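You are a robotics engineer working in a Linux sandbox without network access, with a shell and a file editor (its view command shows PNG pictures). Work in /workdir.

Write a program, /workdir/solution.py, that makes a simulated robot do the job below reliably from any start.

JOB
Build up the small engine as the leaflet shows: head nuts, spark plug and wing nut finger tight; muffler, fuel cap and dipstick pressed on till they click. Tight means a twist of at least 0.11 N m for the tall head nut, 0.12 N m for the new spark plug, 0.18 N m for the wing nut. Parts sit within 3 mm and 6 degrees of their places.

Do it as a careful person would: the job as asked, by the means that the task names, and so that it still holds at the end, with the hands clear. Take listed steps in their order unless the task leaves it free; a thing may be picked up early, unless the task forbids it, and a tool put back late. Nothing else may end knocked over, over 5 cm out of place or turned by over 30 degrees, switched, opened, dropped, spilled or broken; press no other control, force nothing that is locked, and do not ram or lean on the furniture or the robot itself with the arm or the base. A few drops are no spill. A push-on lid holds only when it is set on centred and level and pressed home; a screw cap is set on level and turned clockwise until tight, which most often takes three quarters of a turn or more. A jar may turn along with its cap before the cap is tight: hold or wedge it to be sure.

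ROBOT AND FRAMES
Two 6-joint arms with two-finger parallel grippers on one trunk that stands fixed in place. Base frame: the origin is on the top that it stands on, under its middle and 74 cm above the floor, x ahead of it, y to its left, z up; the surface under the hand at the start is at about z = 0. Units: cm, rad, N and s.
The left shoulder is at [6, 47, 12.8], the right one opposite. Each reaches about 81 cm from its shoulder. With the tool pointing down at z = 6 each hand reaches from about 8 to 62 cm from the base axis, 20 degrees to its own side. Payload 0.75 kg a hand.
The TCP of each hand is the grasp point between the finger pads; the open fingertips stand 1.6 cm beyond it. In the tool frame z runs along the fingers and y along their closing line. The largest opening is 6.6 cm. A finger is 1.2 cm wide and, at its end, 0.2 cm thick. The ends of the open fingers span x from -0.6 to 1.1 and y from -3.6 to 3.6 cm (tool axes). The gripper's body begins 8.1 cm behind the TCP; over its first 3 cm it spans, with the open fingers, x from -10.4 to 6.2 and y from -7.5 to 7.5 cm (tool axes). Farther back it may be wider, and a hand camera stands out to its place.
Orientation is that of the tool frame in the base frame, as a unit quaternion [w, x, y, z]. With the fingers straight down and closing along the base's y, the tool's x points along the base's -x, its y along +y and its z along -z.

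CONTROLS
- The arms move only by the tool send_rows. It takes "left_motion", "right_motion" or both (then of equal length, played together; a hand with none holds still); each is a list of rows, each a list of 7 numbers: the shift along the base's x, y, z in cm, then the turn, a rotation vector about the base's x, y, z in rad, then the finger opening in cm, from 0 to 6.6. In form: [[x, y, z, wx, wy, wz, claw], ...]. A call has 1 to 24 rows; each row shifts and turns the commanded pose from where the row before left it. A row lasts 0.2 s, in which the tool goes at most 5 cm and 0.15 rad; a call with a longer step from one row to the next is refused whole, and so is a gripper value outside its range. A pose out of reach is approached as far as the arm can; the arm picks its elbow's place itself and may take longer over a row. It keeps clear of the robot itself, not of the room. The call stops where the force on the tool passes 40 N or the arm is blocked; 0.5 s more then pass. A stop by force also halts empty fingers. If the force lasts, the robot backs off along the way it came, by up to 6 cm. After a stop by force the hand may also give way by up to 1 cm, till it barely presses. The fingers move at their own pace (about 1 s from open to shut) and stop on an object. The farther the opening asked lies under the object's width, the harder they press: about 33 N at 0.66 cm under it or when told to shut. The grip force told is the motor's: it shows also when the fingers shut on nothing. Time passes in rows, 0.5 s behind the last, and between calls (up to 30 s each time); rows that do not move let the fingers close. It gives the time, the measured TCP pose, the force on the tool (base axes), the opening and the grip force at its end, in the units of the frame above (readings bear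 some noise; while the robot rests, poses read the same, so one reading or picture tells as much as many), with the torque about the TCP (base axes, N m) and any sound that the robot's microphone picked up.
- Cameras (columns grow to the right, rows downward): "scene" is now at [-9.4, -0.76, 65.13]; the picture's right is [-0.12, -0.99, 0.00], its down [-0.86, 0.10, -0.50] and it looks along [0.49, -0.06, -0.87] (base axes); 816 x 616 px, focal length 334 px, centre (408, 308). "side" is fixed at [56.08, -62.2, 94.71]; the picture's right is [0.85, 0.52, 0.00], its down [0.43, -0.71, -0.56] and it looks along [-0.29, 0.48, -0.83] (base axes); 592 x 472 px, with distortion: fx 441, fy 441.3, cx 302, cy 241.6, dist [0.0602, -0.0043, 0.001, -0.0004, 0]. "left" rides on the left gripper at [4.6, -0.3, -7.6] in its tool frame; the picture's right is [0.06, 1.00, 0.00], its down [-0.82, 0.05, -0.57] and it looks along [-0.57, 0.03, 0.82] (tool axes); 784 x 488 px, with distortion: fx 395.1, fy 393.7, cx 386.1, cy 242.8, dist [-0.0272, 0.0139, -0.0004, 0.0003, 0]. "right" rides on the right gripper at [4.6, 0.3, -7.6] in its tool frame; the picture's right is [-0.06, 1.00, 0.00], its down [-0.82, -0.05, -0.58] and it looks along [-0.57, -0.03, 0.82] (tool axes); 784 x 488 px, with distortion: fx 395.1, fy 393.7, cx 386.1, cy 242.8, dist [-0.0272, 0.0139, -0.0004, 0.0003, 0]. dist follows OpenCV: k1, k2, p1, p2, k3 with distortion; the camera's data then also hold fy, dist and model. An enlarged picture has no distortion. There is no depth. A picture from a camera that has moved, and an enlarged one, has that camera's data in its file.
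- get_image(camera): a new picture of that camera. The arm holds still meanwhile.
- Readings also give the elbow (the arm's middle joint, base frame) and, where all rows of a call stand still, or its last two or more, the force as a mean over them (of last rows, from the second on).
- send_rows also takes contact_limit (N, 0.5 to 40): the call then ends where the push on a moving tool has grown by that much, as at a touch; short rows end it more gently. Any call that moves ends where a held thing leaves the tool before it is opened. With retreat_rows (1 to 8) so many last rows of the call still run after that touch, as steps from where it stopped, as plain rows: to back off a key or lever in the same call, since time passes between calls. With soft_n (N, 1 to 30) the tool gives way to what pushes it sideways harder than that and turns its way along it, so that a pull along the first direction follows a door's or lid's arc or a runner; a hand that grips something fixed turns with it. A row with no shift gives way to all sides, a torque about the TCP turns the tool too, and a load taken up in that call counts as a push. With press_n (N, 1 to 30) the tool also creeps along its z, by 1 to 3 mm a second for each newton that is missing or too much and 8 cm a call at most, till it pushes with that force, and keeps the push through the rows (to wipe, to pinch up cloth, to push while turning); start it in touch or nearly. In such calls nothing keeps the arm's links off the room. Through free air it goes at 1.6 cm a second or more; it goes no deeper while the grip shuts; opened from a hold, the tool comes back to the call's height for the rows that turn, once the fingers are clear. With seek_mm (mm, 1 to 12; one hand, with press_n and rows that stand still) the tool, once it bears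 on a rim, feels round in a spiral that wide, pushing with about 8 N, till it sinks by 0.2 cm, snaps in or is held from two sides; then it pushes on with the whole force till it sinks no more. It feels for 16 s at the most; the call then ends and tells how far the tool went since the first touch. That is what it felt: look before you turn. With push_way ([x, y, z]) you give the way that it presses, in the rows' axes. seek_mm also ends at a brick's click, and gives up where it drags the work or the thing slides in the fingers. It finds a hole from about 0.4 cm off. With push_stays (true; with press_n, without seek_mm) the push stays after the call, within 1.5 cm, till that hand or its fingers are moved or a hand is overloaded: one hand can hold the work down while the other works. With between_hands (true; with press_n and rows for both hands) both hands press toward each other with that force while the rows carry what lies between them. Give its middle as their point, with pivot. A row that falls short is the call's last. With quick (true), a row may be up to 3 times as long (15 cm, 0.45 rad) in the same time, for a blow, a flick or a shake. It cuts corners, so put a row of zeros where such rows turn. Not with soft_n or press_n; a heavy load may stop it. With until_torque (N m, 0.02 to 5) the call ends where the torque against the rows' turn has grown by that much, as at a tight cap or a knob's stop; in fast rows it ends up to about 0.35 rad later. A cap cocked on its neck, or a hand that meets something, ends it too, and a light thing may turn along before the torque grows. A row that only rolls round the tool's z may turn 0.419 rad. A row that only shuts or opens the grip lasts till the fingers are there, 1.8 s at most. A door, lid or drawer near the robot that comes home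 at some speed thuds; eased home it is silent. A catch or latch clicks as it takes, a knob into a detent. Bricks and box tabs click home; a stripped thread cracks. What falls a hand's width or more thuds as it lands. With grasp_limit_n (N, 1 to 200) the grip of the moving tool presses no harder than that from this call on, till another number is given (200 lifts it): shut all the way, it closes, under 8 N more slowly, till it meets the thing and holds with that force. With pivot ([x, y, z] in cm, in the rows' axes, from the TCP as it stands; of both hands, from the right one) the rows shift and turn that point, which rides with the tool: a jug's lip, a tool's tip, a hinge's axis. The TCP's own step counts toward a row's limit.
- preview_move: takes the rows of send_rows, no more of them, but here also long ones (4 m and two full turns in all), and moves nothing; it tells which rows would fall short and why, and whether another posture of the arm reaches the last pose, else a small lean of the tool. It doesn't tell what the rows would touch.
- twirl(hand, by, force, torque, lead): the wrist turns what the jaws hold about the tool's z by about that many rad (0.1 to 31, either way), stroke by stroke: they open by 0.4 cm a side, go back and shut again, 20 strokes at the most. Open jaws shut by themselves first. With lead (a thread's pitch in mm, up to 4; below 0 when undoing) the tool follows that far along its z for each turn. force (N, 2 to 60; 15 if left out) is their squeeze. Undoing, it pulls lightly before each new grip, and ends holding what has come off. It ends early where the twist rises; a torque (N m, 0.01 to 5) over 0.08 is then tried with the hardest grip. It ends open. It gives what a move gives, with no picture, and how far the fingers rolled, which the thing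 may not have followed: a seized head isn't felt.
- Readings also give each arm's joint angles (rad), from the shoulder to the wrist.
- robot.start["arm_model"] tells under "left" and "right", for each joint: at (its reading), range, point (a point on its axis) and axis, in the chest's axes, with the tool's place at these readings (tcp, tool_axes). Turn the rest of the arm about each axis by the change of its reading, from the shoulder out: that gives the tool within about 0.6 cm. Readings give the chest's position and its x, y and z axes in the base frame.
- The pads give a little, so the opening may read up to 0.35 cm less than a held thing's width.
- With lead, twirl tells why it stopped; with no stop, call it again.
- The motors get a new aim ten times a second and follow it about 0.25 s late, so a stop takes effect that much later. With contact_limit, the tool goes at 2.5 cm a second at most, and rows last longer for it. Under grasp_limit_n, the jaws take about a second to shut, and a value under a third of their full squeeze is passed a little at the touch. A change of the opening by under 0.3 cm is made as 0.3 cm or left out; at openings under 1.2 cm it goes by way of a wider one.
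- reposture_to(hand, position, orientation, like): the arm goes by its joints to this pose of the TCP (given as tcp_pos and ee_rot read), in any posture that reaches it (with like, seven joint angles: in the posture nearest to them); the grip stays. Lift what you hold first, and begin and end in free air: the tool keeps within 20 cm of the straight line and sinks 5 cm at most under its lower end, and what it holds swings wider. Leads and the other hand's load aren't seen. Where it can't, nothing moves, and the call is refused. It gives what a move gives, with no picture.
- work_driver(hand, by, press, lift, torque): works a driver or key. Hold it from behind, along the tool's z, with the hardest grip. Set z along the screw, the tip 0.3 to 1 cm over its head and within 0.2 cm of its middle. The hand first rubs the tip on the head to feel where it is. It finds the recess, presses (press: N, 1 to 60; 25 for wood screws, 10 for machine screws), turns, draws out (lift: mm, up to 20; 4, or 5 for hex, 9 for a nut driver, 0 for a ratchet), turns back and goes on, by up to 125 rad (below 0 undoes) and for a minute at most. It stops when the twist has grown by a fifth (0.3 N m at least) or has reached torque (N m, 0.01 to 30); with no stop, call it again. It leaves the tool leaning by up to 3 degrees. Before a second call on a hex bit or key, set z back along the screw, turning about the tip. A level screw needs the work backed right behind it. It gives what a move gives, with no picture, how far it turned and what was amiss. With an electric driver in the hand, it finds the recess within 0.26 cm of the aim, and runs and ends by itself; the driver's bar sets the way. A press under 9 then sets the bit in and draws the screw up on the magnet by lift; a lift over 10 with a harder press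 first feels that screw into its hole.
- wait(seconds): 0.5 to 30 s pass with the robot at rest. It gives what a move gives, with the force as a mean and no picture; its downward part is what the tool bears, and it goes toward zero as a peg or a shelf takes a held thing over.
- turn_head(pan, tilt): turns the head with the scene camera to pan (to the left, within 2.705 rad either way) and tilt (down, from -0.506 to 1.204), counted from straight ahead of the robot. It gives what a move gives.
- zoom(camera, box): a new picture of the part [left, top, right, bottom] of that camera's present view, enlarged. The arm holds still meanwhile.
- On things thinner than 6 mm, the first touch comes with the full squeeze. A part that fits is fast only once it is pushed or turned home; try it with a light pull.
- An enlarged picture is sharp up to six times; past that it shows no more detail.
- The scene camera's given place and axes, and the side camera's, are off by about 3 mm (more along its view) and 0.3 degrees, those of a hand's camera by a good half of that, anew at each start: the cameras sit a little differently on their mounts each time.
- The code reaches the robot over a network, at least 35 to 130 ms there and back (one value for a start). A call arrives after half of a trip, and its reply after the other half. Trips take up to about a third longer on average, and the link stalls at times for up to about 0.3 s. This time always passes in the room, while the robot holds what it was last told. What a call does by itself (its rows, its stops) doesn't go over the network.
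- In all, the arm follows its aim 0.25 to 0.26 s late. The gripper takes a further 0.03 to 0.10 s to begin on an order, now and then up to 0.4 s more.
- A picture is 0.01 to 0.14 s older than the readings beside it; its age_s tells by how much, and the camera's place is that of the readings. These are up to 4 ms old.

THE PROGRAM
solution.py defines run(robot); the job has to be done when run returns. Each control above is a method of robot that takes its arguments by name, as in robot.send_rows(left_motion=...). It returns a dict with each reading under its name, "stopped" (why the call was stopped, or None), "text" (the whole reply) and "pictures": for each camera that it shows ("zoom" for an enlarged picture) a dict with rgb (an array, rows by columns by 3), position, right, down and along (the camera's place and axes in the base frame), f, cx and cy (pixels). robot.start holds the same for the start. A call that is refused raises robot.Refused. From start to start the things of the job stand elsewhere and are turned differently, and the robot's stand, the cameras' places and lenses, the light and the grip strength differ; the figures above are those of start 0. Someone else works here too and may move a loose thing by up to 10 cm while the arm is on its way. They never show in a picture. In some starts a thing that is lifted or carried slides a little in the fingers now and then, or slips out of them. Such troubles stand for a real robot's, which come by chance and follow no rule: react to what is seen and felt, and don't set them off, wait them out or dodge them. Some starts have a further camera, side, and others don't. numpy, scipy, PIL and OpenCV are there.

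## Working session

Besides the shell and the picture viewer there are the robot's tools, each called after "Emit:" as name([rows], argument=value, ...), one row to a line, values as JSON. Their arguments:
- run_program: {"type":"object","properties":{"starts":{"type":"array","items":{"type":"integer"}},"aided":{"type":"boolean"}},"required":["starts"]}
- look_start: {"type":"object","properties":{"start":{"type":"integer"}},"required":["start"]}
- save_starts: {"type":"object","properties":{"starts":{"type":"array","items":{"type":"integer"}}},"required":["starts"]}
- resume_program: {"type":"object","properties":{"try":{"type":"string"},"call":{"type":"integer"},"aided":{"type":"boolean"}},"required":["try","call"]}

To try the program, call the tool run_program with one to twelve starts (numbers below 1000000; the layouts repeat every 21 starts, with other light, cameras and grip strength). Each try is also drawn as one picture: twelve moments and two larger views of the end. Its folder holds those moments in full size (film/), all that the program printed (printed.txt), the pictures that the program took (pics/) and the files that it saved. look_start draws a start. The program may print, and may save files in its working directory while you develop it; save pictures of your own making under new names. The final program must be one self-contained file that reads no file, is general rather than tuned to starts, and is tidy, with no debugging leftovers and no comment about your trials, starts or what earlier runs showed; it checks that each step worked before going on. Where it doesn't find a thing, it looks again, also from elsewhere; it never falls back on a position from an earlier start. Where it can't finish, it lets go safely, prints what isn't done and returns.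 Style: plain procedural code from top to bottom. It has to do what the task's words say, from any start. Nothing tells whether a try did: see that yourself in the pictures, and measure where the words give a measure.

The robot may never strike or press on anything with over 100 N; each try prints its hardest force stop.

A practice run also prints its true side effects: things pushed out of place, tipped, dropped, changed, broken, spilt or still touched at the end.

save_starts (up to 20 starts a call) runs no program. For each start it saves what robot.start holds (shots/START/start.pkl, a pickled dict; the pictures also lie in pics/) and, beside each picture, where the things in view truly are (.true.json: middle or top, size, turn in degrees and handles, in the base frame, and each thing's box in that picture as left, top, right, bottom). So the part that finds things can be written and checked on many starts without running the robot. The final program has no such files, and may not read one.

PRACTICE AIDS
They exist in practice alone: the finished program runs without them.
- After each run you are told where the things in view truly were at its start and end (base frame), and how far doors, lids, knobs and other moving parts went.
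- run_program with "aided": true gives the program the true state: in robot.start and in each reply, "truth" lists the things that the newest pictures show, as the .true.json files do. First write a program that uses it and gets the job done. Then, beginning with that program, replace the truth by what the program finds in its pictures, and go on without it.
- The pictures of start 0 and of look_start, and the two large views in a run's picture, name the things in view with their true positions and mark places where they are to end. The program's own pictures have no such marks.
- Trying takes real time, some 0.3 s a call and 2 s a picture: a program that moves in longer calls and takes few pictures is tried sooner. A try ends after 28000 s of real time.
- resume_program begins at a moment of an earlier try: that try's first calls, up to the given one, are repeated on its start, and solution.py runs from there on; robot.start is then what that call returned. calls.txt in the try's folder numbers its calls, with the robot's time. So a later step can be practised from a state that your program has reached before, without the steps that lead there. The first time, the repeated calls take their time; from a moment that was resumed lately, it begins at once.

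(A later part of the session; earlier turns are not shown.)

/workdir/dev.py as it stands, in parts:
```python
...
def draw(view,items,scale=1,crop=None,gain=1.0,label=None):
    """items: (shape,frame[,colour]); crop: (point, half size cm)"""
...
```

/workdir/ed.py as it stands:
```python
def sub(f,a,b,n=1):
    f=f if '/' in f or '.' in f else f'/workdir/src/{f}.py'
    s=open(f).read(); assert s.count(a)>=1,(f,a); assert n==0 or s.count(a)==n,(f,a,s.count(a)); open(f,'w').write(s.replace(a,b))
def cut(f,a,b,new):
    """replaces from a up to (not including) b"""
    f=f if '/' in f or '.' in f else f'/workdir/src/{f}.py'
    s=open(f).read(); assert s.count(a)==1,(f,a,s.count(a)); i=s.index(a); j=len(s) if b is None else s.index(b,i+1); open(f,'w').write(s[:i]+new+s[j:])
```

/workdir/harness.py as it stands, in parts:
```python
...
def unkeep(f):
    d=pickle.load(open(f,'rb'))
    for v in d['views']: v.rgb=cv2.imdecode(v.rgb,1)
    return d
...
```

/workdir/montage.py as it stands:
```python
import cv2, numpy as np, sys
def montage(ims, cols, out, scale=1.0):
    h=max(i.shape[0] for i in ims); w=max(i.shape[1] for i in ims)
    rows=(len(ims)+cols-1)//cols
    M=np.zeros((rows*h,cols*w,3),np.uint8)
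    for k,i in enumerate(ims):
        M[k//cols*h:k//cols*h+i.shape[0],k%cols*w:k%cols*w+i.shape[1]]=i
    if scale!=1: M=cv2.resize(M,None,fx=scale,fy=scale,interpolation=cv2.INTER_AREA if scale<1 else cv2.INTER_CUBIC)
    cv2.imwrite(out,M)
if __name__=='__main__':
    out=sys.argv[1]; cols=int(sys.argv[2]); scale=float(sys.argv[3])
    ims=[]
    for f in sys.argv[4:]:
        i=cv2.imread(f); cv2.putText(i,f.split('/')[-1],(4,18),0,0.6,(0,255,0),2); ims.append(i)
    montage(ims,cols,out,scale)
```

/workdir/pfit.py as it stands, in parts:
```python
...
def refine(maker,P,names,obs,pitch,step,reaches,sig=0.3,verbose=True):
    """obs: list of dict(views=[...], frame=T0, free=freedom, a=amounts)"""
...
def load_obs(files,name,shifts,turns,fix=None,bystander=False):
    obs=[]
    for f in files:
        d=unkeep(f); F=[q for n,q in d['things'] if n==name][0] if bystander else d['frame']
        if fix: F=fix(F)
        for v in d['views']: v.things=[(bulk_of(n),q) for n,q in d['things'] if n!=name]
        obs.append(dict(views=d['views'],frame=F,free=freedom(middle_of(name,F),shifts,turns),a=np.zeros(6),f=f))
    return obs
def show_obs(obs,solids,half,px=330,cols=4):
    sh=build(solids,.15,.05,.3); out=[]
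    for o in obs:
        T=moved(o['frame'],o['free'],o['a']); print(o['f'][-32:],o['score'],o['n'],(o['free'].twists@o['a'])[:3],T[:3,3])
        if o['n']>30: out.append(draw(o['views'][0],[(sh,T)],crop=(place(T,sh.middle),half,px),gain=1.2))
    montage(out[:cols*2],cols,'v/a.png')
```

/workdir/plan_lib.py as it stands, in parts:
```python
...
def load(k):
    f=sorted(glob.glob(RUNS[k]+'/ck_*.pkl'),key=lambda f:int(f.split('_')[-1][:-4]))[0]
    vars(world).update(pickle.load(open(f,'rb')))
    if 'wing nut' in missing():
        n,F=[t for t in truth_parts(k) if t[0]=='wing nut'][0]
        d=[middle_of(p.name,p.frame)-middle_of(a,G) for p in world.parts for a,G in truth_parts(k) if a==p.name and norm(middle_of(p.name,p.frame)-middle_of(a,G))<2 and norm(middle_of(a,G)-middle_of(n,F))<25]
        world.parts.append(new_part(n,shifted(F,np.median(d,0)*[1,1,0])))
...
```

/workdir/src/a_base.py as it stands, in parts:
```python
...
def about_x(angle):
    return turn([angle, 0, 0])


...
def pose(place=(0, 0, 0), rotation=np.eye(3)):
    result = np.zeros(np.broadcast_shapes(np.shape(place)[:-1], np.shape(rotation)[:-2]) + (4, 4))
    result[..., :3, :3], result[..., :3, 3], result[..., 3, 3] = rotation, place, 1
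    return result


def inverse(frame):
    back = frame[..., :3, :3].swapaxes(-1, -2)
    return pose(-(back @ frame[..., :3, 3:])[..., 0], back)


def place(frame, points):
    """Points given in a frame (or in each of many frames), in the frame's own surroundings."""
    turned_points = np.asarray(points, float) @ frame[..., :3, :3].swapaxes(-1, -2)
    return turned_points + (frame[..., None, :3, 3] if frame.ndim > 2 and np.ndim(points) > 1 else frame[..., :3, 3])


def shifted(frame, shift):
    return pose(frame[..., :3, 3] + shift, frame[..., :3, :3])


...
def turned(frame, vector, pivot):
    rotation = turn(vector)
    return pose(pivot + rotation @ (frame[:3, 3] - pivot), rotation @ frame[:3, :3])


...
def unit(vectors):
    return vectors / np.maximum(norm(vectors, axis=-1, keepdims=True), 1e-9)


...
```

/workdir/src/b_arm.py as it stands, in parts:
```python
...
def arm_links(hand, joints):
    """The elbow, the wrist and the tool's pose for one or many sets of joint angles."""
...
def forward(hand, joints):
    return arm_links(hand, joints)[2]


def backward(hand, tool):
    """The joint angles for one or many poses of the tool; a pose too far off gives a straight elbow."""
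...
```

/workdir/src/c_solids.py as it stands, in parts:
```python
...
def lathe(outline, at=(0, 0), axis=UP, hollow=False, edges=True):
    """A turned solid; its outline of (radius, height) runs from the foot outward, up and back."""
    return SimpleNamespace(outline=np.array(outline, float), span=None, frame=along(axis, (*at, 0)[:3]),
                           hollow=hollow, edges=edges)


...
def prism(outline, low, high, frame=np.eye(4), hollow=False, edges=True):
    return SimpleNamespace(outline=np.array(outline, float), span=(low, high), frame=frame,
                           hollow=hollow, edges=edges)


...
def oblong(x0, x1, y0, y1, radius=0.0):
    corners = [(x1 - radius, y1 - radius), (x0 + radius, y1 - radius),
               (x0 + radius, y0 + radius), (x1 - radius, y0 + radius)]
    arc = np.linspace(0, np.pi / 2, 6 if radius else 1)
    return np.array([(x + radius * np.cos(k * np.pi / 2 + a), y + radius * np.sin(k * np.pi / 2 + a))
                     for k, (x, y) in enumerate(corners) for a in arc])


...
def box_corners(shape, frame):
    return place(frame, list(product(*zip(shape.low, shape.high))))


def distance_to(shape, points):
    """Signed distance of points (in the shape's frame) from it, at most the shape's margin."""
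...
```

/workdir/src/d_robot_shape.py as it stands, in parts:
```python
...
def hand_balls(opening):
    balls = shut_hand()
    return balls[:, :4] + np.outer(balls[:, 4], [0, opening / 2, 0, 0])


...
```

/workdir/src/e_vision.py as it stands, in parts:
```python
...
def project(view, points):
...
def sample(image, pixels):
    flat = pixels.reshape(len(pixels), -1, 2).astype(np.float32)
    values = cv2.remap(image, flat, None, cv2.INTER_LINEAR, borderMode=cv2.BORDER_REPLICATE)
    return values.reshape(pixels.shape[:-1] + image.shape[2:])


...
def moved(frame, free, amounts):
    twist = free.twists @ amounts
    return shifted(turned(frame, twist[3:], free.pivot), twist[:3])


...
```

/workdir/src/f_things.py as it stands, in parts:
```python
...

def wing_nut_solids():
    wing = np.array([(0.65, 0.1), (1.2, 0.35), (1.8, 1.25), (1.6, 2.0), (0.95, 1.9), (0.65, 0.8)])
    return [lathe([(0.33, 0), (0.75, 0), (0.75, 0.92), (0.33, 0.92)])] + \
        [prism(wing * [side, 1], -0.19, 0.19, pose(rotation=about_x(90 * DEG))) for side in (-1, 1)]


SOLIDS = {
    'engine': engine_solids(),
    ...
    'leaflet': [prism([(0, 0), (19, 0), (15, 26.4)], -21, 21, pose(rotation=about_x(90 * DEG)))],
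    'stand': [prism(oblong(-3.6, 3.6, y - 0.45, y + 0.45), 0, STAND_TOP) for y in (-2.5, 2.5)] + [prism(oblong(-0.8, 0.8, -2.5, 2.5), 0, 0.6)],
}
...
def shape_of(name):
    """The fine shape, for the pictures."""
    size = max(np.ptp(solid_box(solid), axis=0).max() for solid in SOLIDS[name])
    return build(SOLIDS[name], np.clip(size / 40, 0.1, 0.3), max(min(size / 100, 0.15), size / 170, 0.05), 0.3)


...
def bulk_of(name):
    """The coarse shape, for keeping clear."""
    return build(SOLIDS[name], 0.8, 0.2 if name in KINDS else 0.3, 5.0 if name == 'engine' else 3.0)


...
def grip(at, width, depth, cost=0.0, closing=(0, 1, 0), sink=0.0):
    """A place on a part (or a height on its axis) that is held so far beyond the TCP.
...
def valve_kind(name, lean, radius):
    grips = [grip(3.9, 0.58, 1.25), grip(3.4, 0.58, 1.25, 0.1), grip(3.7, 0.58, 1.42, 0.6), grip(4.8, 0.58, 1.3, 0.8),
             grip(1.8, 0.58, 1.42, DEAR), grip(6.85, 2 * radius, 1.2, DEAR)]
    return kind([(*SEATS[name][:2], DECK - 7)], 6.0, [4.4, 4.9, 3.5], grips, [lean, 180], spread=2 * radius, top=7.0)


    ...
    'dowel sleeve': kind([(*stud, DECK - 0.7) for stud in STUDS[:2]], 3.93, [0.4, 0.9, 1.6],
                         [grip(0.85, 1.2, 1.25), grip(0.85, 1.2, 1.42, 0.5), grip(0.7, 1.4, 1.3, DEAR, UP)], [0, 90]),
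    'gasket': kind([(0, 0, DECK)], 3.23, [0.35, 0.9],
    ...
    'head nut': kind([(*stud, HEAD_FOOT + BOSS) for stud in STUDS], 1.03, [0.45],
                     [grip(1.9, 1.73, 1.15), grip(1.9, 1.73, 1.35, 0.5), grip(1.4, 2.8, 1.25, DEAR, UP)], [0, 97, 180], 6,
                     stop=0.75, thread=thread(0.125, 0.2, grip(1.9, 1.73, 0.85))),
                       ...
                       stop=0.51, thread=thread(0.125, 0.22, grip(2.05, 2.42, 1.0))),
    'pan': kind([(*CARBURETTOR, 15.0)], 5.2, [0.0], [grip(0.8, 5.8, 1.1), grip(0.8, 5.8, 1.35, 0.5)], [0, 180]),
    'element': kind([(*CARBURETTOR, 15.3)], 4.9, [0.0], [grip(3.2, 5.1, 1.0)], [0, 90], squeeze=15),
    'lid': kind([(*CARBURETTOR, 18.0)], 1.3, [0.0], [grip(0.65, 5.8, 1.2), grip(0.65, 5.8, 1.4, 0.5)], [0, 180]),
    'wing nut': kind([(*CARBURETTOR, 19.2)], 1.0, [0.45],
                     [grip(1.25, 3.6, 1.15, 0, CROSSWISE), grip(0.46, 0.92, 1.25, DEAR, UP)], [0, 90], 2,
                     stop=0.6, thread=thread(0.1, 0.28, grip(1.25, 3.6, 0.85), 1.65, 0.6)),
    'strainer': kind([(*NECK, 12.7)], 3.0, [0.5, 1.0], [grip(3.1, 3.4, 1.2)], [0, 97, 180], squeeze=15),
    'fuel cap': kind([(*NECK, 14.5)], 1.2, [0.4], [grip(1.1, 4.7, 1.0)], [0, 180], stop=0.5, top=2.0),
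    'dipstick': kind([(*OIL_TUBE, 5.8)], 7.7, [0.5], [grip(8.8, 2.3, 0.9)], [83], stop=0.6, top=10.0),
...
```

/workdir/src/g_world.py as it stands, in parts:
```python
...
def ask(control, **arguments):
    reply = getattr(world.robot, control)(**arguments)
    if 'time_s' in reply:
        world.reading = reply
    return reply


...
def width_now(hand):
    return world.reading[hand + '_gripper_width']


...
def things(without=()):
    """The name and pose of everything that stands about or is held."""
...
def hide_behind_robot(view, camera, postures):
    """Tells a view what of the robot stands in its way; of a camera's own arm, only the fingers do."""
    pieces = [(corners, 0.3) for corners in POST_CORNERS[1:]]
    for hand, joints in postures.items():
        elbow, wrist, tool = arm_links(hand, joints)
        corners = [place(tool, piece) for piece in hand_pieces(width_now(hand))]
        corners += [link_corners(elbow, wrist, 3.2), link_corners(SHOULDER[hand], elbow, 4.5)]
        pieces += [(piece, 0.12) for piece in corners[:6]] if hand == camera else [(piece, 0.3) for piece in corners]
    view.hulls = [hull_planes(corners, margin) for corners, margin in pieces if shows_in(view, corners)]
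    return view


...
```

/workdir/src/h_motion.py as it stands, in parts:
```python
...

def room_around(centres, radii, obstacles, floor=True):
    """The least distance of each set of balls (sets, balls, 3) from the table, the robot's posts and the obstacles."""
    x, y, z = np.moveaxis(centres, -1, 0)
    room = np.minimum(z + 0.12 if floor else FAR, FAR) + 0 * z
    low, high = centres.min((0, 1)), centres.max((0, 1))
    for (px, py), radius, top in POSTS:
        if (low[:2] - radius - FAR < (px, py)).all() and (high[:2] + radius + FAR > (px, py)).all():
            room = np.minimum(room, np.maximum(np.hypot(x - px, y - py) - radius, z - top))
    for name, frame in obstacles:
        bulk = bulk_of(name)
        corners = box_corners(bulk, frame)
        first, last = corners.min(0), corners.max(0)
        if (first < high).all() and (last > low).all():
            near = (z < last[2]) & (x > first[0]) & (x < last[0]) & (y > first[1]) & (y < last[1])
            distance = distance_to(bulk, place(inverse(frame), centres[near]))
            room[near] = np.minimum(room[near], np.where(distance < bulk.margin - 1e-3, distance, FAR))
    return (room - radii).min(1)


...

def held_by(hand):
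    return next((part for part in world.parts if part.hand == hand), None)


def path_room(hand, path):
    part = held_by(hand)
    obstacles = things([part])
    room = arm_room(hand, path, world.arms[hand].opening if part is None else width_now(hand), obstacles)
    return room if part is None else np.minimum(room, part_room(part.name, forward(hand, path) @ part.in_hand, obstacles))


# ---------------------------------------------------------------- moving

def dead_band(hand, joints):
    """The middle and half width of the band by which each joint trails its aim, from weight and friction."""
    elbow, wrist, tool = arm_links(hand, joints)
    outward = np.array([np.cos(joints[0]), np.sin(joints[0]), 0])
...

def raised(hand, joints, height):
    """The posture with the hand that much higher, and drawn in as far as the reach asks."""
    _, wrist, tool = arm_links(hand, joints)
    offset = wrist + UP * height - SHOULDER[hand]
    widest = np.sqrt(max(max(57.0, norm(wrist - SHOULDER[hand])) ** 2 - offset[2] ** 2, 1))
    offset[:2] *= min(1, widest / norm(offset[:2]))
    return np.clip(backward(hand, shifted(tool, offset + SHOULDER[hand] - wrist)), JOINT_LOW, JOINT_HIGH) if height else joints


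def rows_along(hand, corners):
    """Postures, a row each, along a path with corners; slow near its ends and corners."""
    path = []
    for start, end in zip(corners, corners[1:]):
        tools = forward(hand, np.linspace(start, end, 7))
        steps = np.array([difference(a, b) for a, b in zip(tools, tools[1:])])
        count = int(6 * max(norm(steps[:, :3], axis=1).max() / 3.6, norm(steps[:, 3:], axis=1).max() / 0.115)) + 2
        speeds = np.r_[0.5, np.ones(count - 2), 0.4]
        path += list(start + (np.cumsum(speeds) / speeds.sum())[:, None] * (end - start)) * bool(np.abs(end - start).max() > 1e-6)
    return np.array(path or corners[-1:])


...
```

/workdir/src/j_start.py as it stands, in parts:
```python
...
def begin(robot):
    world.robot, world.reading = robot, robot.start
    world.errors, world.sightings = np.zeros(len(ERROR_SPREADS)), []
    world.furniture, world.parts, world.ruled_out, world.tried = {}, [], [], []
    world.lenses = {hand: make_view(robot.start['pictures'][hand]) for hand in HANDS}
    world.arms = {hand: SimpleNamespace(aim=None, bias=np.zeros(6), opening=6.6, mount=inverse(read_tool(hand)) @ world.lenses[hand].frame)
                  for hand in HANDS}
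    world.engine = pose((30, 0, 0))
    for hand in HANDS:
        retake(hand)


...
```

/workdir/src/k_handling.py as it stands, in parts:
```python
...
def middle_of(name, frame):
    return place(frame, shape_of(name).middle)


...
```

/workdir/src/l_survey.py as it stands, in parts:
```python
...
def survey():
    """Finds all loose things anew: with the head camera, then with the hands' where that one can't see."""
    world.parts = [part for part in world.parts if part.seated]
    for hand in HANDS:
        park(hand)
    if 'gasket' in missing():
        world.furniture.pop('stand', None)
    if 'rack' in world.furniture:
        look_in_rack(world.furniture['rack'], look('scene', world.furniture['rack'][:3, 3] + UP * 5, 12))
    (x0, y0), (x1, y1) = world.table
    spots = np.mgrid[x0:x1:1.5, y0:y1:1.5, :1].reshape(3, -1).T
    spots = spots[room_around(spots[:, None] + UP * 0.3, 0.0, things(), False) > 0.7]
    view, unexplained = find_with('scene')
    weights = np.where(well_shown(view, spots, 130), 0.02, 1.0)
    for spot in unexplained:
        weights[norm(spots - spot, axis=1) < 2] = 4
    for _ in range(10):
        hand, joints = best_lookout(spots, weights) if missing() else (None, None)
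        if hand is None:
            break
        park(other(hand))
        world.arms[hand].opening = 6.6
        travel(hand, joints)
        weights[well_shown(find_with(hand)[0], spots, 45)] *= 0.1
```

View /workdir/v/a.png

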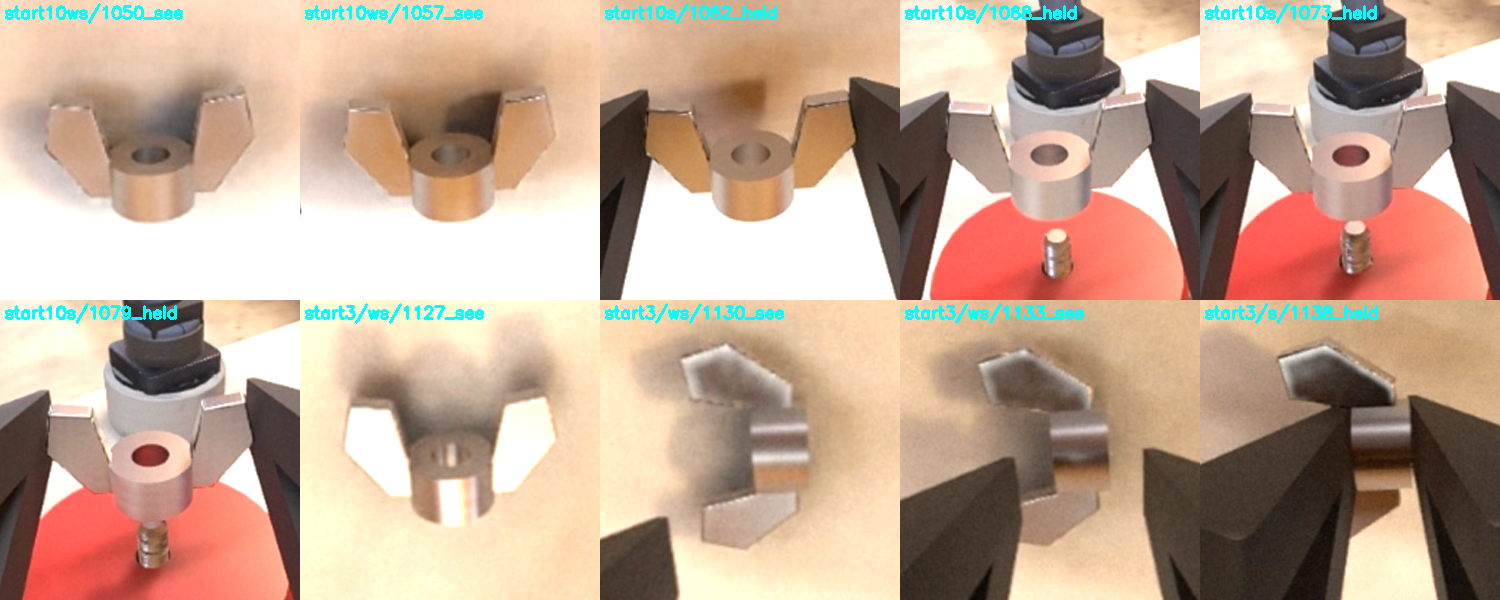

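```bash
cd /workdir && rm -f v/a.png; cat > t_w3.py <<'E'
from pfit import *
def maker(P):
    wing=np.array([(P['x0'],P['z0']),(P['x1'],P['z1']),(P['x2'],P['z2']),(P['x3'],P['z3']),(P['x4'],P['z4']),(P['x5'],P['z5'])])
    return [lathe([(P['ri'],0),(P['r'],0),(P['r'],P['h']),(P['ri'],P['h'])])]+[prism(wing*[s,1],-P['t'],P['t'],pose(rotation=about_x(90*DEG))) for s in(-1,1)]
P=dict(x0=.7,z0=.15,x1=1.1,z1=.2,x2=1.8,z2=1.35,x3=1.6,z3=2.0,x4=.95,z4=1.95,x5=.7,z5=.8,r=.75,ri=.33,h=.92,t=.19)
fs=sorted(glob.glob('runs/029_start*/views/*see_wing*')+glob.glob('runs/029_start*/views/*held_wing*'))[:10]
obs=load_obs(fs,'wing nut',[.2]*3,[.3,.3,.3])
for o in obs: o['views']=o['views'][:1]
P=refine(maker,P,[],obs,.1,.05,[.3,.3,.2,.2,.15,.1],verbose=False)
P=refine(maker,P,list(P),obs,.1,.05,[.2,.15,.1,.1,.07,.05,.05],sig=.15)
obs=[obs[i] for i in (0,2,3,5,6,7,8,9)]
show_obs(obs,maker(P),2.5)
for o in obs: print(moved(o['frame'],o['free'],o['a'])[2].round(2))
E
python3 t_w3.py
```

```text
x0=0.723, z0=0.240, x1=1.091, z1=0.243, x2=1.770, z2=1.244, x3=1.603, z3=1.999, x4=0.893, z4=1.902, x5=0.717, z5=0.916(±0.04), r=0.740, ri=0.322, h=0.919, t=0.172
rt10/views/1050_see_wing_nut.pkl [0.63] 256 [-0.08 -0.    0.16] [ 29.34 -43.73   0.84]
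t10/views/1062_held_wing_nut.pkl [0.65] 226 [-0.1  -0.01  0.14] [ 29.07 -43.71   2.1 ]
t10/views/1068_held_wing_nut.pkl [0.72] 228 [-0.04 -0.   -0.03] [ 28.86 -18.32  21.71]
t10/views/1079_held_wing_nut.pkl [0.69] 228 [-0.04  0.01 -0.06] [ 28.4  -17.92  20.76]
art3/views/1127_see_wing_nut.pkl [0.64] 264 [ 0.03 -0.08  0.14] [ 17.51 -32.32   0.58]
art3/views/1130_see_wing_nut.pkl [0.55] 218 [ 0.07  0.02 -0.12] [ 17.75 -32.38   0.33]
art3/views/1133_see_wing_nut.pkl [0.55] 186 [ 0.16  0.05 -0.26] [ 17.85 -32.33   0.23]
rt3/views/1138_held_wing_nut.pkl [0.43] 133 [ 0.07 -0.09 -0.08] [ 17.73 -32.78   1.81]
[-0.01  1.    0.01  0.84]
[0.   1.   0.01 2.1 ]
[ 0.01  0.    1.   21.71]
[-0.01 -0.    1.   20.76]
[-0.02  1.   -0.01  0.58]
[ 0.33  0.94 -0.01  0.33]
[ 0.36  0.93 -0.03  0.23]
[ 0.48  0.87 -0.1   1.81]
```

View /workdir/v/a.png

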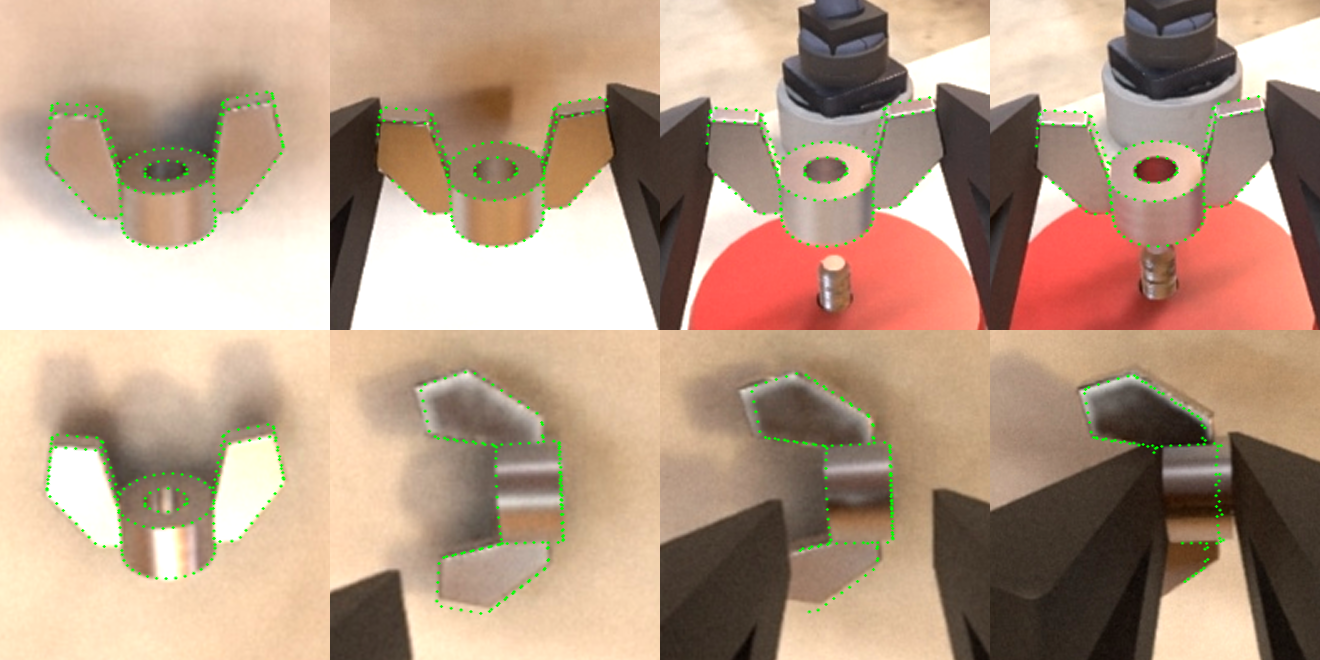

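```bash
cd /workdir && SKIP='engine \|^    \|^  File' ./lg 029_start3 1115 1160; for k in 0 3 8 11 14 18; do python3 -c "
import json,glob
for f in sorted(glob.glob('shots/$k/pics/*.true.json')):
    T=json.load(open(f)); T=T if isinstance(T,list) else T.get('things')
    for t in T:
        if 'wing' in t['name']: print($k,{a:b for a,b in t.items() if a not in('box',)}); break
    else: continue
    break
"; done
```

```text
[1115|1464s] seated lid 0.09 0.57 n 386 at [-0.03 0.01 -0.04] tilt 1.4
[1115|1464s] truth [(([0.21, 0.51, 0.08]), 18.6, 57.0, 0)]
[1115|1464s] == checkpoint done lid
[1115|1464s] STEP wing nut
[1124|1464s] ! preview_move every row is in reach=
[1124|1464s] plan wing nut at [17.6 -32.4 0.7] 2.39 right lean -75 [0.5 -0.3 2.7 0.4 0.7 -1.7] [0.6 0.5 1.3 1.2 1.9 1.1]
[1127|1474s] part wing nut 0.59 n 246 off [-0.15 0.19 -0.32] [0.2 0.1 -0.4]
[1127|1474s] plan wing nut at [17.5 -32.2 0.4] inf
[1128|1474s] ! preview_move every row is in reach=
[1128|1474s] plan wing nut at [17.5 -32.2 0.4] 5.56 right lean -180 [0.9 -0.3 2.7 0. 0.8 0.5] [1.5 0.8 1.1 0. 1.3 -0.9]
[1130|1481s] part wing nut 0.51 n 214 off [0.19 -0.16 0.01] [0.1 0. -0.5]
[1132|1483s] settle 1 calls [-0.02 -0.01 -0.07] 0.24
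[1133|1483s] part wing nut 0.51 n 407 off [0.18 -0.15 0.03] [0.4 0.1 -0.3]
[1135|1485s] settle 1 calls [-0. -0.07 0.02] 0.07
[1136|1487s] fingers (0,) w=0.86 g=33.0 F=[2.2, -0.1, 4.0] M=[0.08, -0.03, 0.02]
[1138|1488s] held wing nut 0.48 (0.48/0.55) n 106 off [0.08 -0.03 0.04] [0.1 0. 1.] w=0.86
[1142|1497s] fingers (1.98,) w=1.98 g=0.0 F=[-0.8, 0.3, 1.9] M=[-0.13, 0.07, -0.04]
[1143|1499s] plan wing nut at [10.8 6.8 0.7] 2.41 left lean -68 [-1.2 0.2 2.1 -0.5 0.7 1.5] [-1.5 0.6 1.2 1.2 1.2 1.5]
[1148|1516s] part wing nut 0.41 n 246 off [0.14 -0.24 -0.24] [-0. 0. 3.7]
[1148|1516s] plan wing nut at [11. 6.5 0.5] 3.22 right lean 90 [1.5 0.8 1. -0. 1.3 0.6] [0.6 0.6 1.4 1.4 2. -2.1]
[1153|1530s] part wing nut False 0.35 n 242 off [0.37 0.35 -0.19] [-0.1 -0.1 -5.7]
[1153|1530s] TROUBLE the wing nut is not where it was ['bring:195', 'take:123', 'lose:14']
[1155|1537s] STEP wing nut
0 {'name': 'wing nut', 'centre': [36.3, -42.3, 0.8], 'size': [3.6, 1.5, 2.0], 'yaw': -38.0, 'tilt': 90, 'foot_top_z': [0.0, 1.5]}
3 {'name': 'wing nut', 'centre': [18.3, -32.9, 0.8], 'size': [3.6, 1.5, 2.0], 'yaw': 20.0, 'tilt': 90, 'foot_top_z': [0.0, 1.5]}
8 {'name': 'wing nut', 'centre': [35.7, -20.4, 0.7], 'size': [3.6, 1.5, 2.0], 'yaw': 98.0, 'tilt': 90, 'foot_top_z': [-0.5, 2.0]}
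11 {'name': 'wing nut', 'centre': [33.9, -10.1, 0.7], 'size': [3.6, 1.5, 2.0], 'yaw': 104.0, 'tilt': 90, 'foot_top_z': [-0.5, 2.0]}
14 {'name': 'wing nut', 'centre': [22.2, -7.3, 0.7], 'size': [3.6, 1.5, 2.0], 'yaw': -18.0, 'tilt': 90, 'foot_top_z': [-0.5, 2.0]}
18 {'name': 'wing nut', 'centre': [5.5, -35.0, 0.8], 'size': [3.6, 1.5, 2.0], 'yaw': 141.0, 'tilt': 90, 'foot_top_z': [0.0, 1.5]}
```

```bash
cd /workdir && cat offline.py ed.py devtruth.py; ./lg 031_start18 0 999 | cut -c1-140 | tail -40
```

```text
from dev import *
class Fake:
    """Replays the head camera of a survey run."""
    def __init__(s,k,run='024'):
        d=pickle.load(open(f'/workdir/runs/{run}_start{k}/survey.pkl','rb')); s.d=d; s.n=0; s.k=k
        vars(world).update(pickle.load(open(glob.glob(f'/workdir/runs/{run}_start{k}/ck_*.pkl')[0],'rb'))); world.robot=s; world.furniture={}; world.ruled_out=[]
        t0=d['tiles'][0]; s.p={a:b for a,b in t0.items() if a not in('jpg','box')}
        ims=[cv2.imdecode(t['jpg'],1) for t in d['tiles']]; h,w=ims[0].shape[:2]; s.z=w/136
        s.mosaic=np.vstack([np.hstack(ims[r*6:r*6+6])[2*(r>0):][:612] for r in range(5)]); s.truth={i:t for i,t in enumerate(d['truth'])}
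        s.whole=d['whole']
    def get_image(s,camera):
        v=s.whole; s.n+=1
        return {'pictures':{'scene':dict(s.p,rgb=v.rgb,f=v.focal[0],cx=v.centre[0]+.5,cy=v.centre[1]+.5)}}
    def zoom(s,camera,box):
        s.n+=1; l,t,r,b=box; k=min(816/(r-l),616/(b-t)); W,H=round((r-l)*k),round((b-t)*k); q=k/s.z; v=s.whole
        src=s.mosaic[int(t*s.z):int(b*s.z),int(l*s.z):int(r*s.z)]
        src=cv2.copyMakeBorder(src,0,int(b*s.z)-int(t*s.z)-src.shape[0],0,0,cv2.BORDER_REPLICATE)
        rgb=cv2.resize(src,(W,H),interpolation=cv2.INTER_AREA)
        return {'pictures':{'zoom':dict(s.p,rgb=rgb,f=v.focal[0]*k,cx=(v.centre[0]+.5-l)*k,cy=(v.centre[1]+.5-t)*k)}}
def sub(f,a,b,n=1):
    f=f if '/' in f or '.' in f else f'/workdir/src/{f}.py'
    s=open(f).read(); assert s.count(a)>=1,(f,a); assert n==0 or s.count(a)==n,(f,a,s.count(a)); open(f,'w').write(s.replace(a,b))
def cut(f,a,b,new):
    """replaces from a up to (not including) b"""
    f=f if '/' in f or '.' in f else f'/workdir/src/{f}.py'
    s=open(f).read(); assert s.count(a)==1,(f,a,s.count(a)); i=s.index(a); j=len(s) if b is None else s.index(b,i+1); open(f,'w').write(s[:i]+new+s[j:])
NAMES={'intake valve':'intake valve','exhaust valve':'exhaust valve','dowel sleeve':'dowel sleeve','copper head gasket':'gasket','cylinder head':'head','tall head nut':'head nut','new spark plug':'spark plug','air cleaner pan':'pan','pleated element':'element','air cleaner lid':'lid','wing nut':'wing nut','tank strainer':'strainer','muffler':'muffler','fuel cap':'fuel cap','dipstick':'dipstick'}
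def truth_frame(t):
    n=NAMES.get(t['name'])
    if n is None: return None,None
    sh=shape_of(n); h=sh.high[2]-sh.margin; y=t['yaw']*DEG
    if t['tilt']<45: R=about_z(y+(np.pi/2 if n in('head','gasket') else 0))
    elif n=='head nut': R=about_z(y)@about_y(t['tilt']*DEG)
    else: R=about_z(y-np.pi/2)@about_y(t['tilt']*DEG)@about_z(np.pi/2)
    return n,pose(np.array(t['centre'])-R[:,2]*h/2,R)
def truth_parts(k):
    seen={}
    for f in glob.glob(f'/workdir/shots/{k}/pics/*.true.json'):
        for t in json.load(open(f))['things']: seen[(t['name'],tuple(t['centre']))]=t
    return [truth_frame(t) for t in seen.values() if t['name'] in NAMES]
[64|70s] found with scene missing ['wing nut']
[67|101s] blob left [47. -29.] 425 None
[71|101s] found with left missing ['wing nut']
[75|110s] blob right [49. 24.] 326 None
[76|110s] blob right [36. 32.] 39 None
[82|110s] found with right missing ['wing nut']
[84|116s] found with right missing ['wing nut']
[87|123s] found with left missing ['wing nut']
[90|129s] blob left [44. -1.] 346 None
[90|129s] blob left [49. -38.] 229 None
[91|129s] blob left [54. 21.] 45 None
[96|129s] found with left missing ['wing nut']
[100|137s] blob right [49. 25.] 383 None
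[104|137s] found with right missing ['wing nut']
[106|142s] found with right missing ['wing nut']
[109|147s] blob right [2. 37.] 97 None
[113|147s] found with right missing ['wing nut']
[119|153s] found with right missing ['wing nut']
[123|160s] blob left [54. 23.] 81 None
[127|160s] found with left missing ['wing nut']
[127|160s] survey: head[12 14] dipstick[44 -35] spark plug[44 -31] intake valve[38 -45] head nut[33 -23] gasket[49 26] element[10 -20] muffl
[127|160s] == checkpoint survey
[128|164s] real 248 cpu 42
```

```bash
cd /workdir && cp -r src src_031 && cat > e1.py <<'E'
from ed import *
# ---- things
cut('f_things',"def wing_nut_solids():","SOLIDS = {",'''def wing_nut_solids():
    wing = np.array([(0.7, 0.24), (1.09, 0.24), (1.77, 1.24), (1.6, 2.0), (0.9, 1.9), (0.7, 0.85)])
    return [lathe([(0.32, 0), (0.74, 0), (0.74, 0.92), (0.32, 0.92)])] + \\
        [prism(wing * [side, 1], -0.175, 0.175, pose(rotation=about_x(90 * DEG))) for side in (-1, 1)]


''')
sub('f_things',"oblong(-3.6, 3.6, y - 0.45, y + 0.45)","oblong(-3.6, 3.6, y - 0.7, y + 0.7)")
sub('f_things','''    grips = [grip(3.9, 0.58, 1.25), grip(3.4, 0.58, 1.25, 0.1), grip(3.7, 0.58, 1.42, 0.6), grip(4.8, 0.58, 1.3, 0.8),
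             grip(1.8, 0.58, 1.42, DEAR), grip(6.85, 2 * radius, 1.2, DEAR)]''','''    grips = [grip(3.7, 0.58, 1.25), grip(4.8, 0.58, 1.25, 0.8), grip(1.8, 0.58, 1.25, DEAR), grip(6.85, 2 * radius, 1.2, DEAR)]''')
sub('f_things',"[grip(0.85, 1.2, 1.25), grip(0.85, 1.2, 1.42, 0.5), grip(0.7, 1.4, 1.3, DEAR, UP)]","[grip(0.85, 1.2, 1.25), grip(0.7, 1.4, 1.25, DEAR, UP)]")
sub('f_things',"[grip(1.9, 1.73, 1.15), grip(1.9, 1.73, 1.35, 0.5), grip(1.4, 2.8, 1.25, DEAR, UP)]","[grip(1.9, 1.73, 1.15), grip(1.4, 2.8, 1.15, DEAR, UP)]")
sub('f_things',"[grip(0.8, 5.8, 1.1), grip(0.8, 5.8, 1.35, 0.5)], [0, 180])","[grip(0.8, 5.8, 1.1)], [0])")
sub('f_things',"[grip(0.65, 5.8, 1.2), grip(0.65, 5.8, 1.4, 0.5)], [0, 180])","[grip(0.65, 5.8, 1.2)], [0])")
sub('f_things',"[grip(1.25, 3.6, 1.15, 0, CROSSWISE), grip(0.46, 0.92, 1.25, DEAR, UP)], [0, 90], 2,",
 "[grip(1.25, 3.54, 0.85, 0, CROSSWISE), grip(0.46, 0.92, 1.15, DEAR, UP),\n                      grip((1.3, 0, 1.15), 1.7, 0.85, DEAR, UP)], [0, 90], 2,")
sub('f_things',"[grip(1.1, 4.7, 1.0)], [0, 180], stop=0.5, top=2.0)","[grip(1.1, 4.7, 1.0)], [0], stop=0.4, top=2.0)")
# ---- world
sub('g_world',"        world.reading = reply\n","        world.reading, world.clicked = reply, world.clicked or 'snap' in str(reply.get('heard'))\n")
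sub('j_start',"world.robot, world.reading = robot, robot.start","world.robot, world.reading, world.clicked = robot, robot.start, False")
sub('g_world',"        pieces += [(piece, 0.12) for piece in corners[:6]] if hand == camera else [(piece, 0.3) for piece in corners]",
 "        pieces += [(piece, 0.12) for piece in corners[:6]] + [(piece, 0.3) for piece in corners[6:] if hand != camera]")
# ---- motion
cut('h_motion',"def room_around(","def held_by(",'''def room_around(centres, radii, obstacles):
    """The least distance of each set of balls (sets, balls, 3) from the robot's posts and the obstacles."""
    x, y, z = np.moveaxis(centres, -1, 0)
    room, low, high = np.full(z.shape, FAR), centres.min((0, 1)), centres.max((0, 1))
    for (px, py), radius, top in POSTS:
        if (low[:2] - radius - FAR < (px, py)).all() and (high[:2] + radius + FAR > (px, py)).all():
            room = np.minimum(room, np.maximum(np.hypot(x - px, y - py) - radius, z - top))
    for name, frame in obstacles:
        bulk = bulk_of(name)
        corners = box_corners(bulk, frame)
        first, last = corners.min(0), corners.max(0)
        if (first < high).all() and (last > low).all():
            near = (z < last[2]) & (x > first[0]) & (x < last[0]) & (y > first[1]) & (y < last[1])
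            distance = distance_to(bulk, place(inverse(frame), centres[near]))
            room[near] = np.minimum(room[near], np.where(distance < bulk.margin - 1e-3, distance, FAR))
    return (room - radii).min(1)


def arm_room(hand, joints, opening, obstacles):
    """How far the hand and the forearm stay from the obstacles in each of some postures."""
    elbow, wrist, tool = arm_links(hand, joints)
    balls = hand_balls(opening)
    forearm = wrist[:, None] + (elbow - wrist)[:, None] * np.linspace(0, 0.6, 6)[:, None]
    return np.minimum(room_around(place(tool, balls[:, :3]), balls[:, 3], obstacles), room_around(forearm, 3.5, obstacles) * 2)


def over_table(tools, opening):
    """The height of the hand's lowest point."""
    balls = hand_balls(opening)
    return (tools[..., 2, :3] @ balls[:, :3].T - balls[:, 3]).min(-1) + tools[..., 2, 3] + 0.05


def outer_points(name, frames):
    points = bulk_of(name).creases[:, :3]
    return place(frames, points[::1 + len(points) // 150])


''')
cut('h_motion',"def path_room(","# ---------------------------------------------------------------- moving",'''def path_room(hand, path):
    """How far the arm and its load stay from everything else in each of some postures."""
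    part, tools = held_by(hand), forward(hand, path)
    opening, obstacles = world.arms[hand].opening if part is None else width_now(hand), things([part])
    rooms = [arm_room(hand, path, opening, obstacles), over_table(tools, opening) + 0.1]
    if part is not None:
        points = outer_points(part.name, tools @ part.in_hand)
        rooms += [room_around(points, 0.0, obstacles), points[..., 2].min(1) + 0.1]
    return np.min(rooms, 0)


''')
cut('h_motion',"def raised(","def rows_along(",'''def raised(hand, joints, height):
    """The posture with the hand that much higher. As far as the reach asks, the wrist is drawn in and the hand leans out."""
    _, wrist, tool = arm_links(hand, joints)
    offset = wrist + UP * height - SHOULDER[hand]
    widest = np.sqrt(max(max(57.0, norm(wrist - SHOULDER[hand])) ** 2 - offset[2] ** 2, 1))
    outward, excess = unit(offset * [1, 1, 0]), max(norm(offset[:2]) - widest, 0)
    leaning = turned(tool, np.cross(outward, UP) * min(excess / HAND, 0.15) * (tool[2, 2] < -0.9), wrist)
    return np.clip(backward(hand, shifted(leaning, UP * height - outward * excess)), JOINT_LOW, JOINT_HIGH)


''')
sub('l_survey',"room_around(spots[:, None] + UP * 0.3, 0.0, things(), False)","room_around(spots[:, None] + UP * 0.3, 0.0, things())")
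E
python3 e1.py; grep -n "part_room\|, False)\|floor" src/*.py
```

```text
src/c_solids.py:58:    side = outline_distance(solid.outline, x, y, False)
src/c_solids.py:124:        first = np.floor((box[0] - margin - low) / step + 1e-6).astype(int)
src/i_grasps.py:140:    room = np.minimum(room_around(balls, 0.0, obstacles, False), room_around(balls + UP * 8, 0.0, obstacles, False))
src/i_grasps.py:154:                if part_room(part.name, frame[None], things([part]), False)[0] > 1:
src/k_handling.py:132:        glide(hand, backed(pick, -grasp.sink), 0.15, False)
src/k_handling.py:137:    glide(hand, shifted(tool, UP * lift), 0.5, False)
src/k_handling.py:157:            glide(hand, tool_for(part, shifted(target, UP * height), put), 0.25, False)
src/k_handling.py:162:        glide(hand, tool_for(part, shifted(target, UP * (kind.entry + 0.8)), put), 0.5, False)
src/k_handling.py:179:    glide(hand, tool_for(part, shifted(target, -UP * 0.15), put), 0.2, False)
```

```bash
cd /workdir && rm -f v/a.png; grep -H "gasket" runs/029_start*/log.txt | grep -v "survey\|blob\|missing" | sed 's/runs.029_//; s/log.txt://; s/  */ /g' | cut -c1-150 | head -60; cat > t_st.py <<'E'
from dev import *
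fs=sorted(glob.glob('runs/029_start*/views/*see_gasket*'))
ims=[]
for f in fs[1::2][:6]:
    d=unkeep(f); v=d['views'][0]; m=middle_of('gasket',d['frame']); S=shifted(d['frame'],-UP*1.2); v.things=[(shape_of('gasket'),d['frame'])]
    ims.append(draw(v,[(shape_of('stand'),S)],crop=(m,6.5,480),gain=1.2,label=f[9:16]+f[-20:-10]))
montage(ims,3,'v/a.png')
E
python3 t_st.py
```

```text
start0/[271|362s] STEP gasket
start0/[271|362s] plan gasket at [49.7 27. 1.2] 1.71 left lean 0 [-0.5 0.5 1.6 -0. 1.1 0.9] [-1.1 0.5 1.1 -0. 1.6 0.5]
start0/[274|369s] part gasket True score 0.87 n 255 off [-0.01 -0.01 -0.13] [ 0.1 -0.1 -0.2]
start0/[277|371s] part gasket True score 0.86 n 531 off [-0.02 -0.01 -0.12] [ 0.1 -0.1 -0.1]
start0/[288|382s] held gasket score 0.83 (0.83/0.84) n 229 off [-0.16 0.08 -0.03] [-0.4 -0.4 0.2] w=2.22
start0/[293|389s] held gasket score 0.78 (0.78/0.78) n 721 off [ 0.04 -0.01 0.01] [-0. 0.1 -0.1] w=2.22
start0/[297|391s] held gasket score 0.75 (0.75/0.75) n 716 off [-0.01 0.05 -0.09] [-0. -0.2 0. ] w=2.22
start0/[306|400s] seated gasket -0.06 score 0.73 n 852 at [-0.01 -0.04 -0.04] tilt 0.2
start0/[306|400s] == checkpoint done gasket
start10/[333|369s] STEP gasket
start10/[333|369s] plan gasket at [52.6 17.7 1.2] 2.27 left lean 22 [-0.4 0.6 1.5 -0.4 1. 1.5] [-1.1 0.5 1. -0.2 1.2 0.5]
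start10/[336|377s] part gasket True score 0.80 n 298 off [ 0.01 0.03 -0.06] [ 0.2 -0. -0.1]
start10/[338|378s] part gasket True score 0.77 n 581 off [ 0.01 0.03 -0.07] [ 0.2 -0. 0. ]
start10/[346|386s] held gasket score 0.64 (0.18/0.64) n 221 off [0.32 0. 0.5 ] [ 1.5 17.3 -0.6] w=2.21
start10/[349|393s] STEP gasket
start10/[372|410s] plan gasket at [53.5 16.5 1.2] 2.66 left lean 30 [-0.3 0.9 1. -0.5 1.2 1.5] [-1. 0.6 1. -0.3 1.2 0.7]
start10/[374|414s] part gasket True score 0.84 n 287 off [ 0. 0.04 -0.06] [ 0. -0.1 0. ]
start10/[383|421s] part gasket True score 0.82 n 538 off [ 0.02 0.05 -0.05] [ 0.1 -0.1 0. ]
start10/[393|430s] held gasket score 0.82 (0.82/0.82) n 188 off [-0.04 -0.05 -0.01] [-0.1 0.1 -0.2] w=2.23
start10/[398|437s] held gasket score 0.68 (0.68/0.68) n 837 off [ 0.02 0.01 -0.03] [ 0.2 -0.1 0.2] w=2.23
start10/[408|444s] held gasket score 0.67 (0.67/0.68) n 832 off [-0.03 -0.02 0.02] [-0.2 0. -0.1] w=2.23
start10/[422|457s] seated gasket -0.07 score 0.68 n 927 at [ 0.03 0.08 -0.01] tilt 0.0
start10/[422|457s] == checkpoint done gasket
start3/[328|393s] STEP gasket
start3/[328|393s] plan gasket at [41.4 27.9 1.2] 1.71 left lean 0 [-0.5 0.2 2. -0. 0.9 1.1] [-1.1 0.5 1.1 -0. 1.6 0.5]
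start3/[331|401s] part gasket True score 0.84 n 232 off [-0.1 0.12 -0.23] [ 0.2 0.2 -0.2]
start3/[333|403s] part gasket True score 0.49 n 484 off [ 0.02 0.03 -0.22] [ 0.7 -0.7 -0.3]
start3/[341|410s] held gasket score 0.82 (0.82/0.82) n 213 off [-0.01 -0.01 -0.06] [ 0. -0.8 -0.4] w=2.22
start3/[346|418s] held gasket score 0.73 (0.73/0.73) n 710 off [ 0.03 0.01 -0.01] [0.4 0.2 0.2] w=2.22
start3/[351|421s] held gasket score 0.64 (0.64/0.63) n 705 off [0.02 0.02 0.08] [ 0.1 0.3 -0.1] w=2.22
start3/[365|435s] seated gasket -0.06 score 0.70 n 802 at [-0.02 0.06 -0.03] tilt 0.2
start3/[365|435s] == checkpoint done gasket
start7/[222|290s] STEP gasket
start7/[222|290s] plan gasket at [50.7 30.6 1.2] 1.71 left lean 0 [-0.4 0.4 1.7 -0. 1. 1. ] [-1.1 0.4 1.1 -0. 1.6 0.5]
start7/[225|297s] part gasket True score 0.84 n 278 off [-0.07 0. -0.12] [-0.1 0.3 -0.1]
start7/[229|300s] part gasket True score 0.83 n 557 off [-0.06 -0. -0.12] [-0. 0.2 -0. ]
start7/[240|310s] held gasket score 0.81 (0.81/0.82) n 226 off [-0.02 0.02 -0. ] [-0. -0.1 0.3] w=2.23
start7/[245|318s] held gasket score 0.63 (0.63/0.64) n 714 off [ 0.02 -0.05 -0.01] [-0.1 -0.2 -0.1] w=2.23
start7/[251|321s] held gasket score 0.57 (0.57/0.57) n 712 off [ 0.09 -0.07 0.06] [0.4 0. 0.2] w=2.23
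start7/[263|333s] seated gasket -0.06 score 0.67 n 835 at [ 0.03 0.08 -0.03] tilt 0.2
start7/[263|333s] == checkpoint done gasket
```

View /workdir/v/a.png

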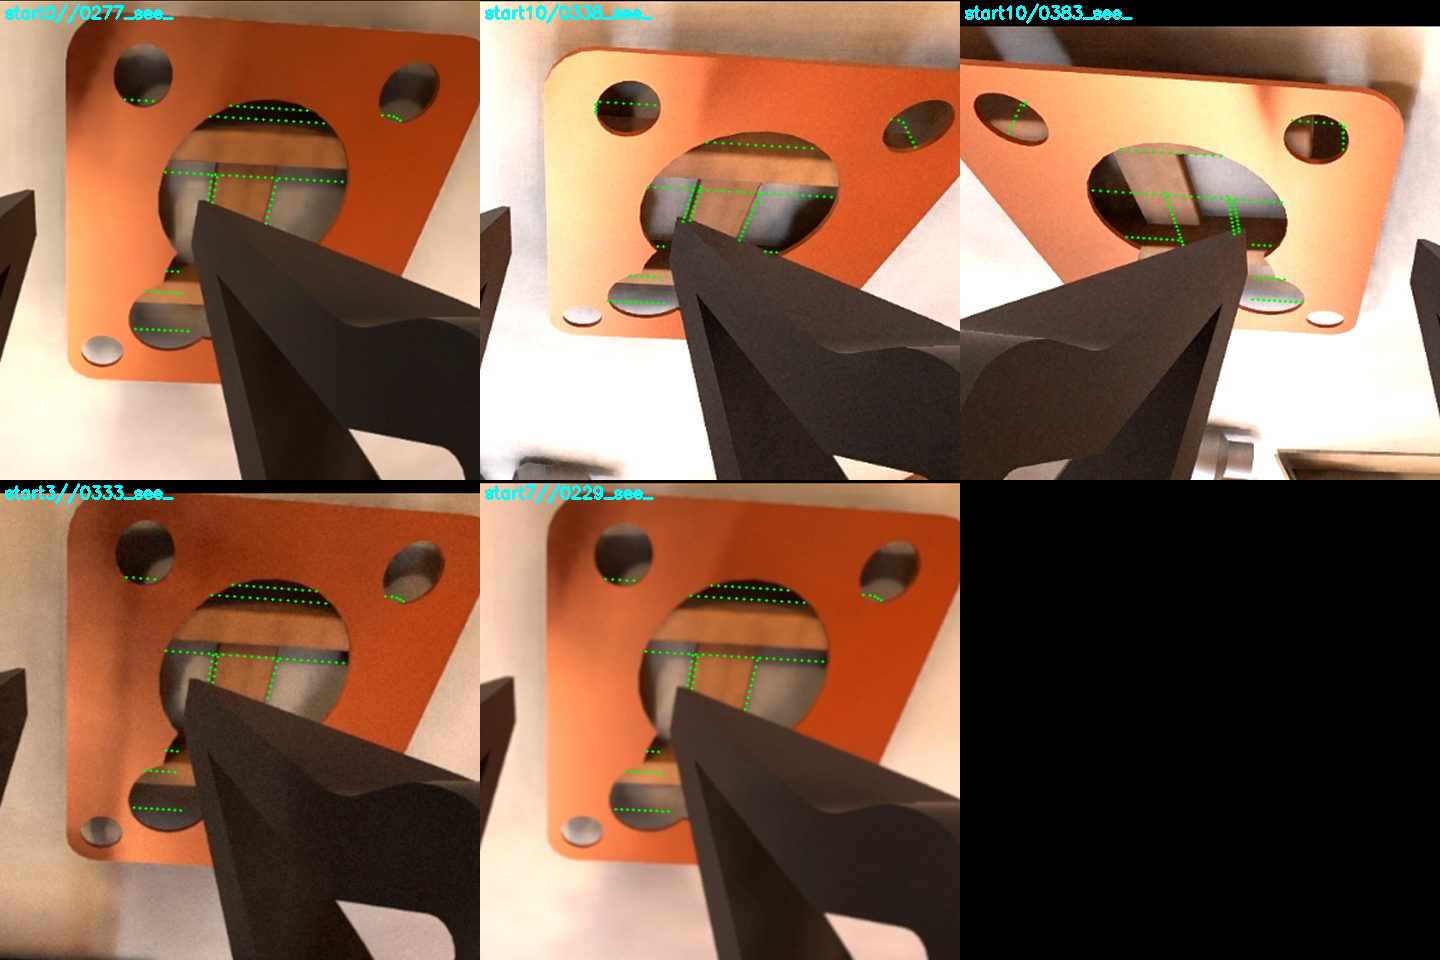

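```bash
cd /workdir && rm -f v/a.png; cat > t_st.py <<'E'
from dev import *
fs=sorted(glob.glob('runs/029_start*/views/*see_gasket*')+glob.glob('runs/029_start*/views/*held_gasket*'))
ims=[]; last={}
for f in fs:
    d=unkeep(f); v=d['views'][0]; k=f[:16]
    if 'see' in f: last[k]=d['frame']
    if len(d['views'])>1 and 'held' in f or 'see' in f and len(d['views'])>1: continue
    S=shifted(last[k],-UP*1.2); x,y=np.mgrid[-6:6:1/30,-6:6:1/30]; P=place(S,np.dstack([x,y,0*x+1.2]).reshape(-1,3))
    im=cv2.convertScaleAbs(sample(v.rgb,project(v,P).reshape(360,360,2))[...,::-1].copy(),alpha=1.3)
    for g in range(0,361,30): im[::6,g%360]=(0,255,0); im[g%360,::6]=(0,255,0)
    ims.append(im)
montage(ims[:8],4,'v/a.png')
E
python3 t_st.py
```

```text
(no output)
```

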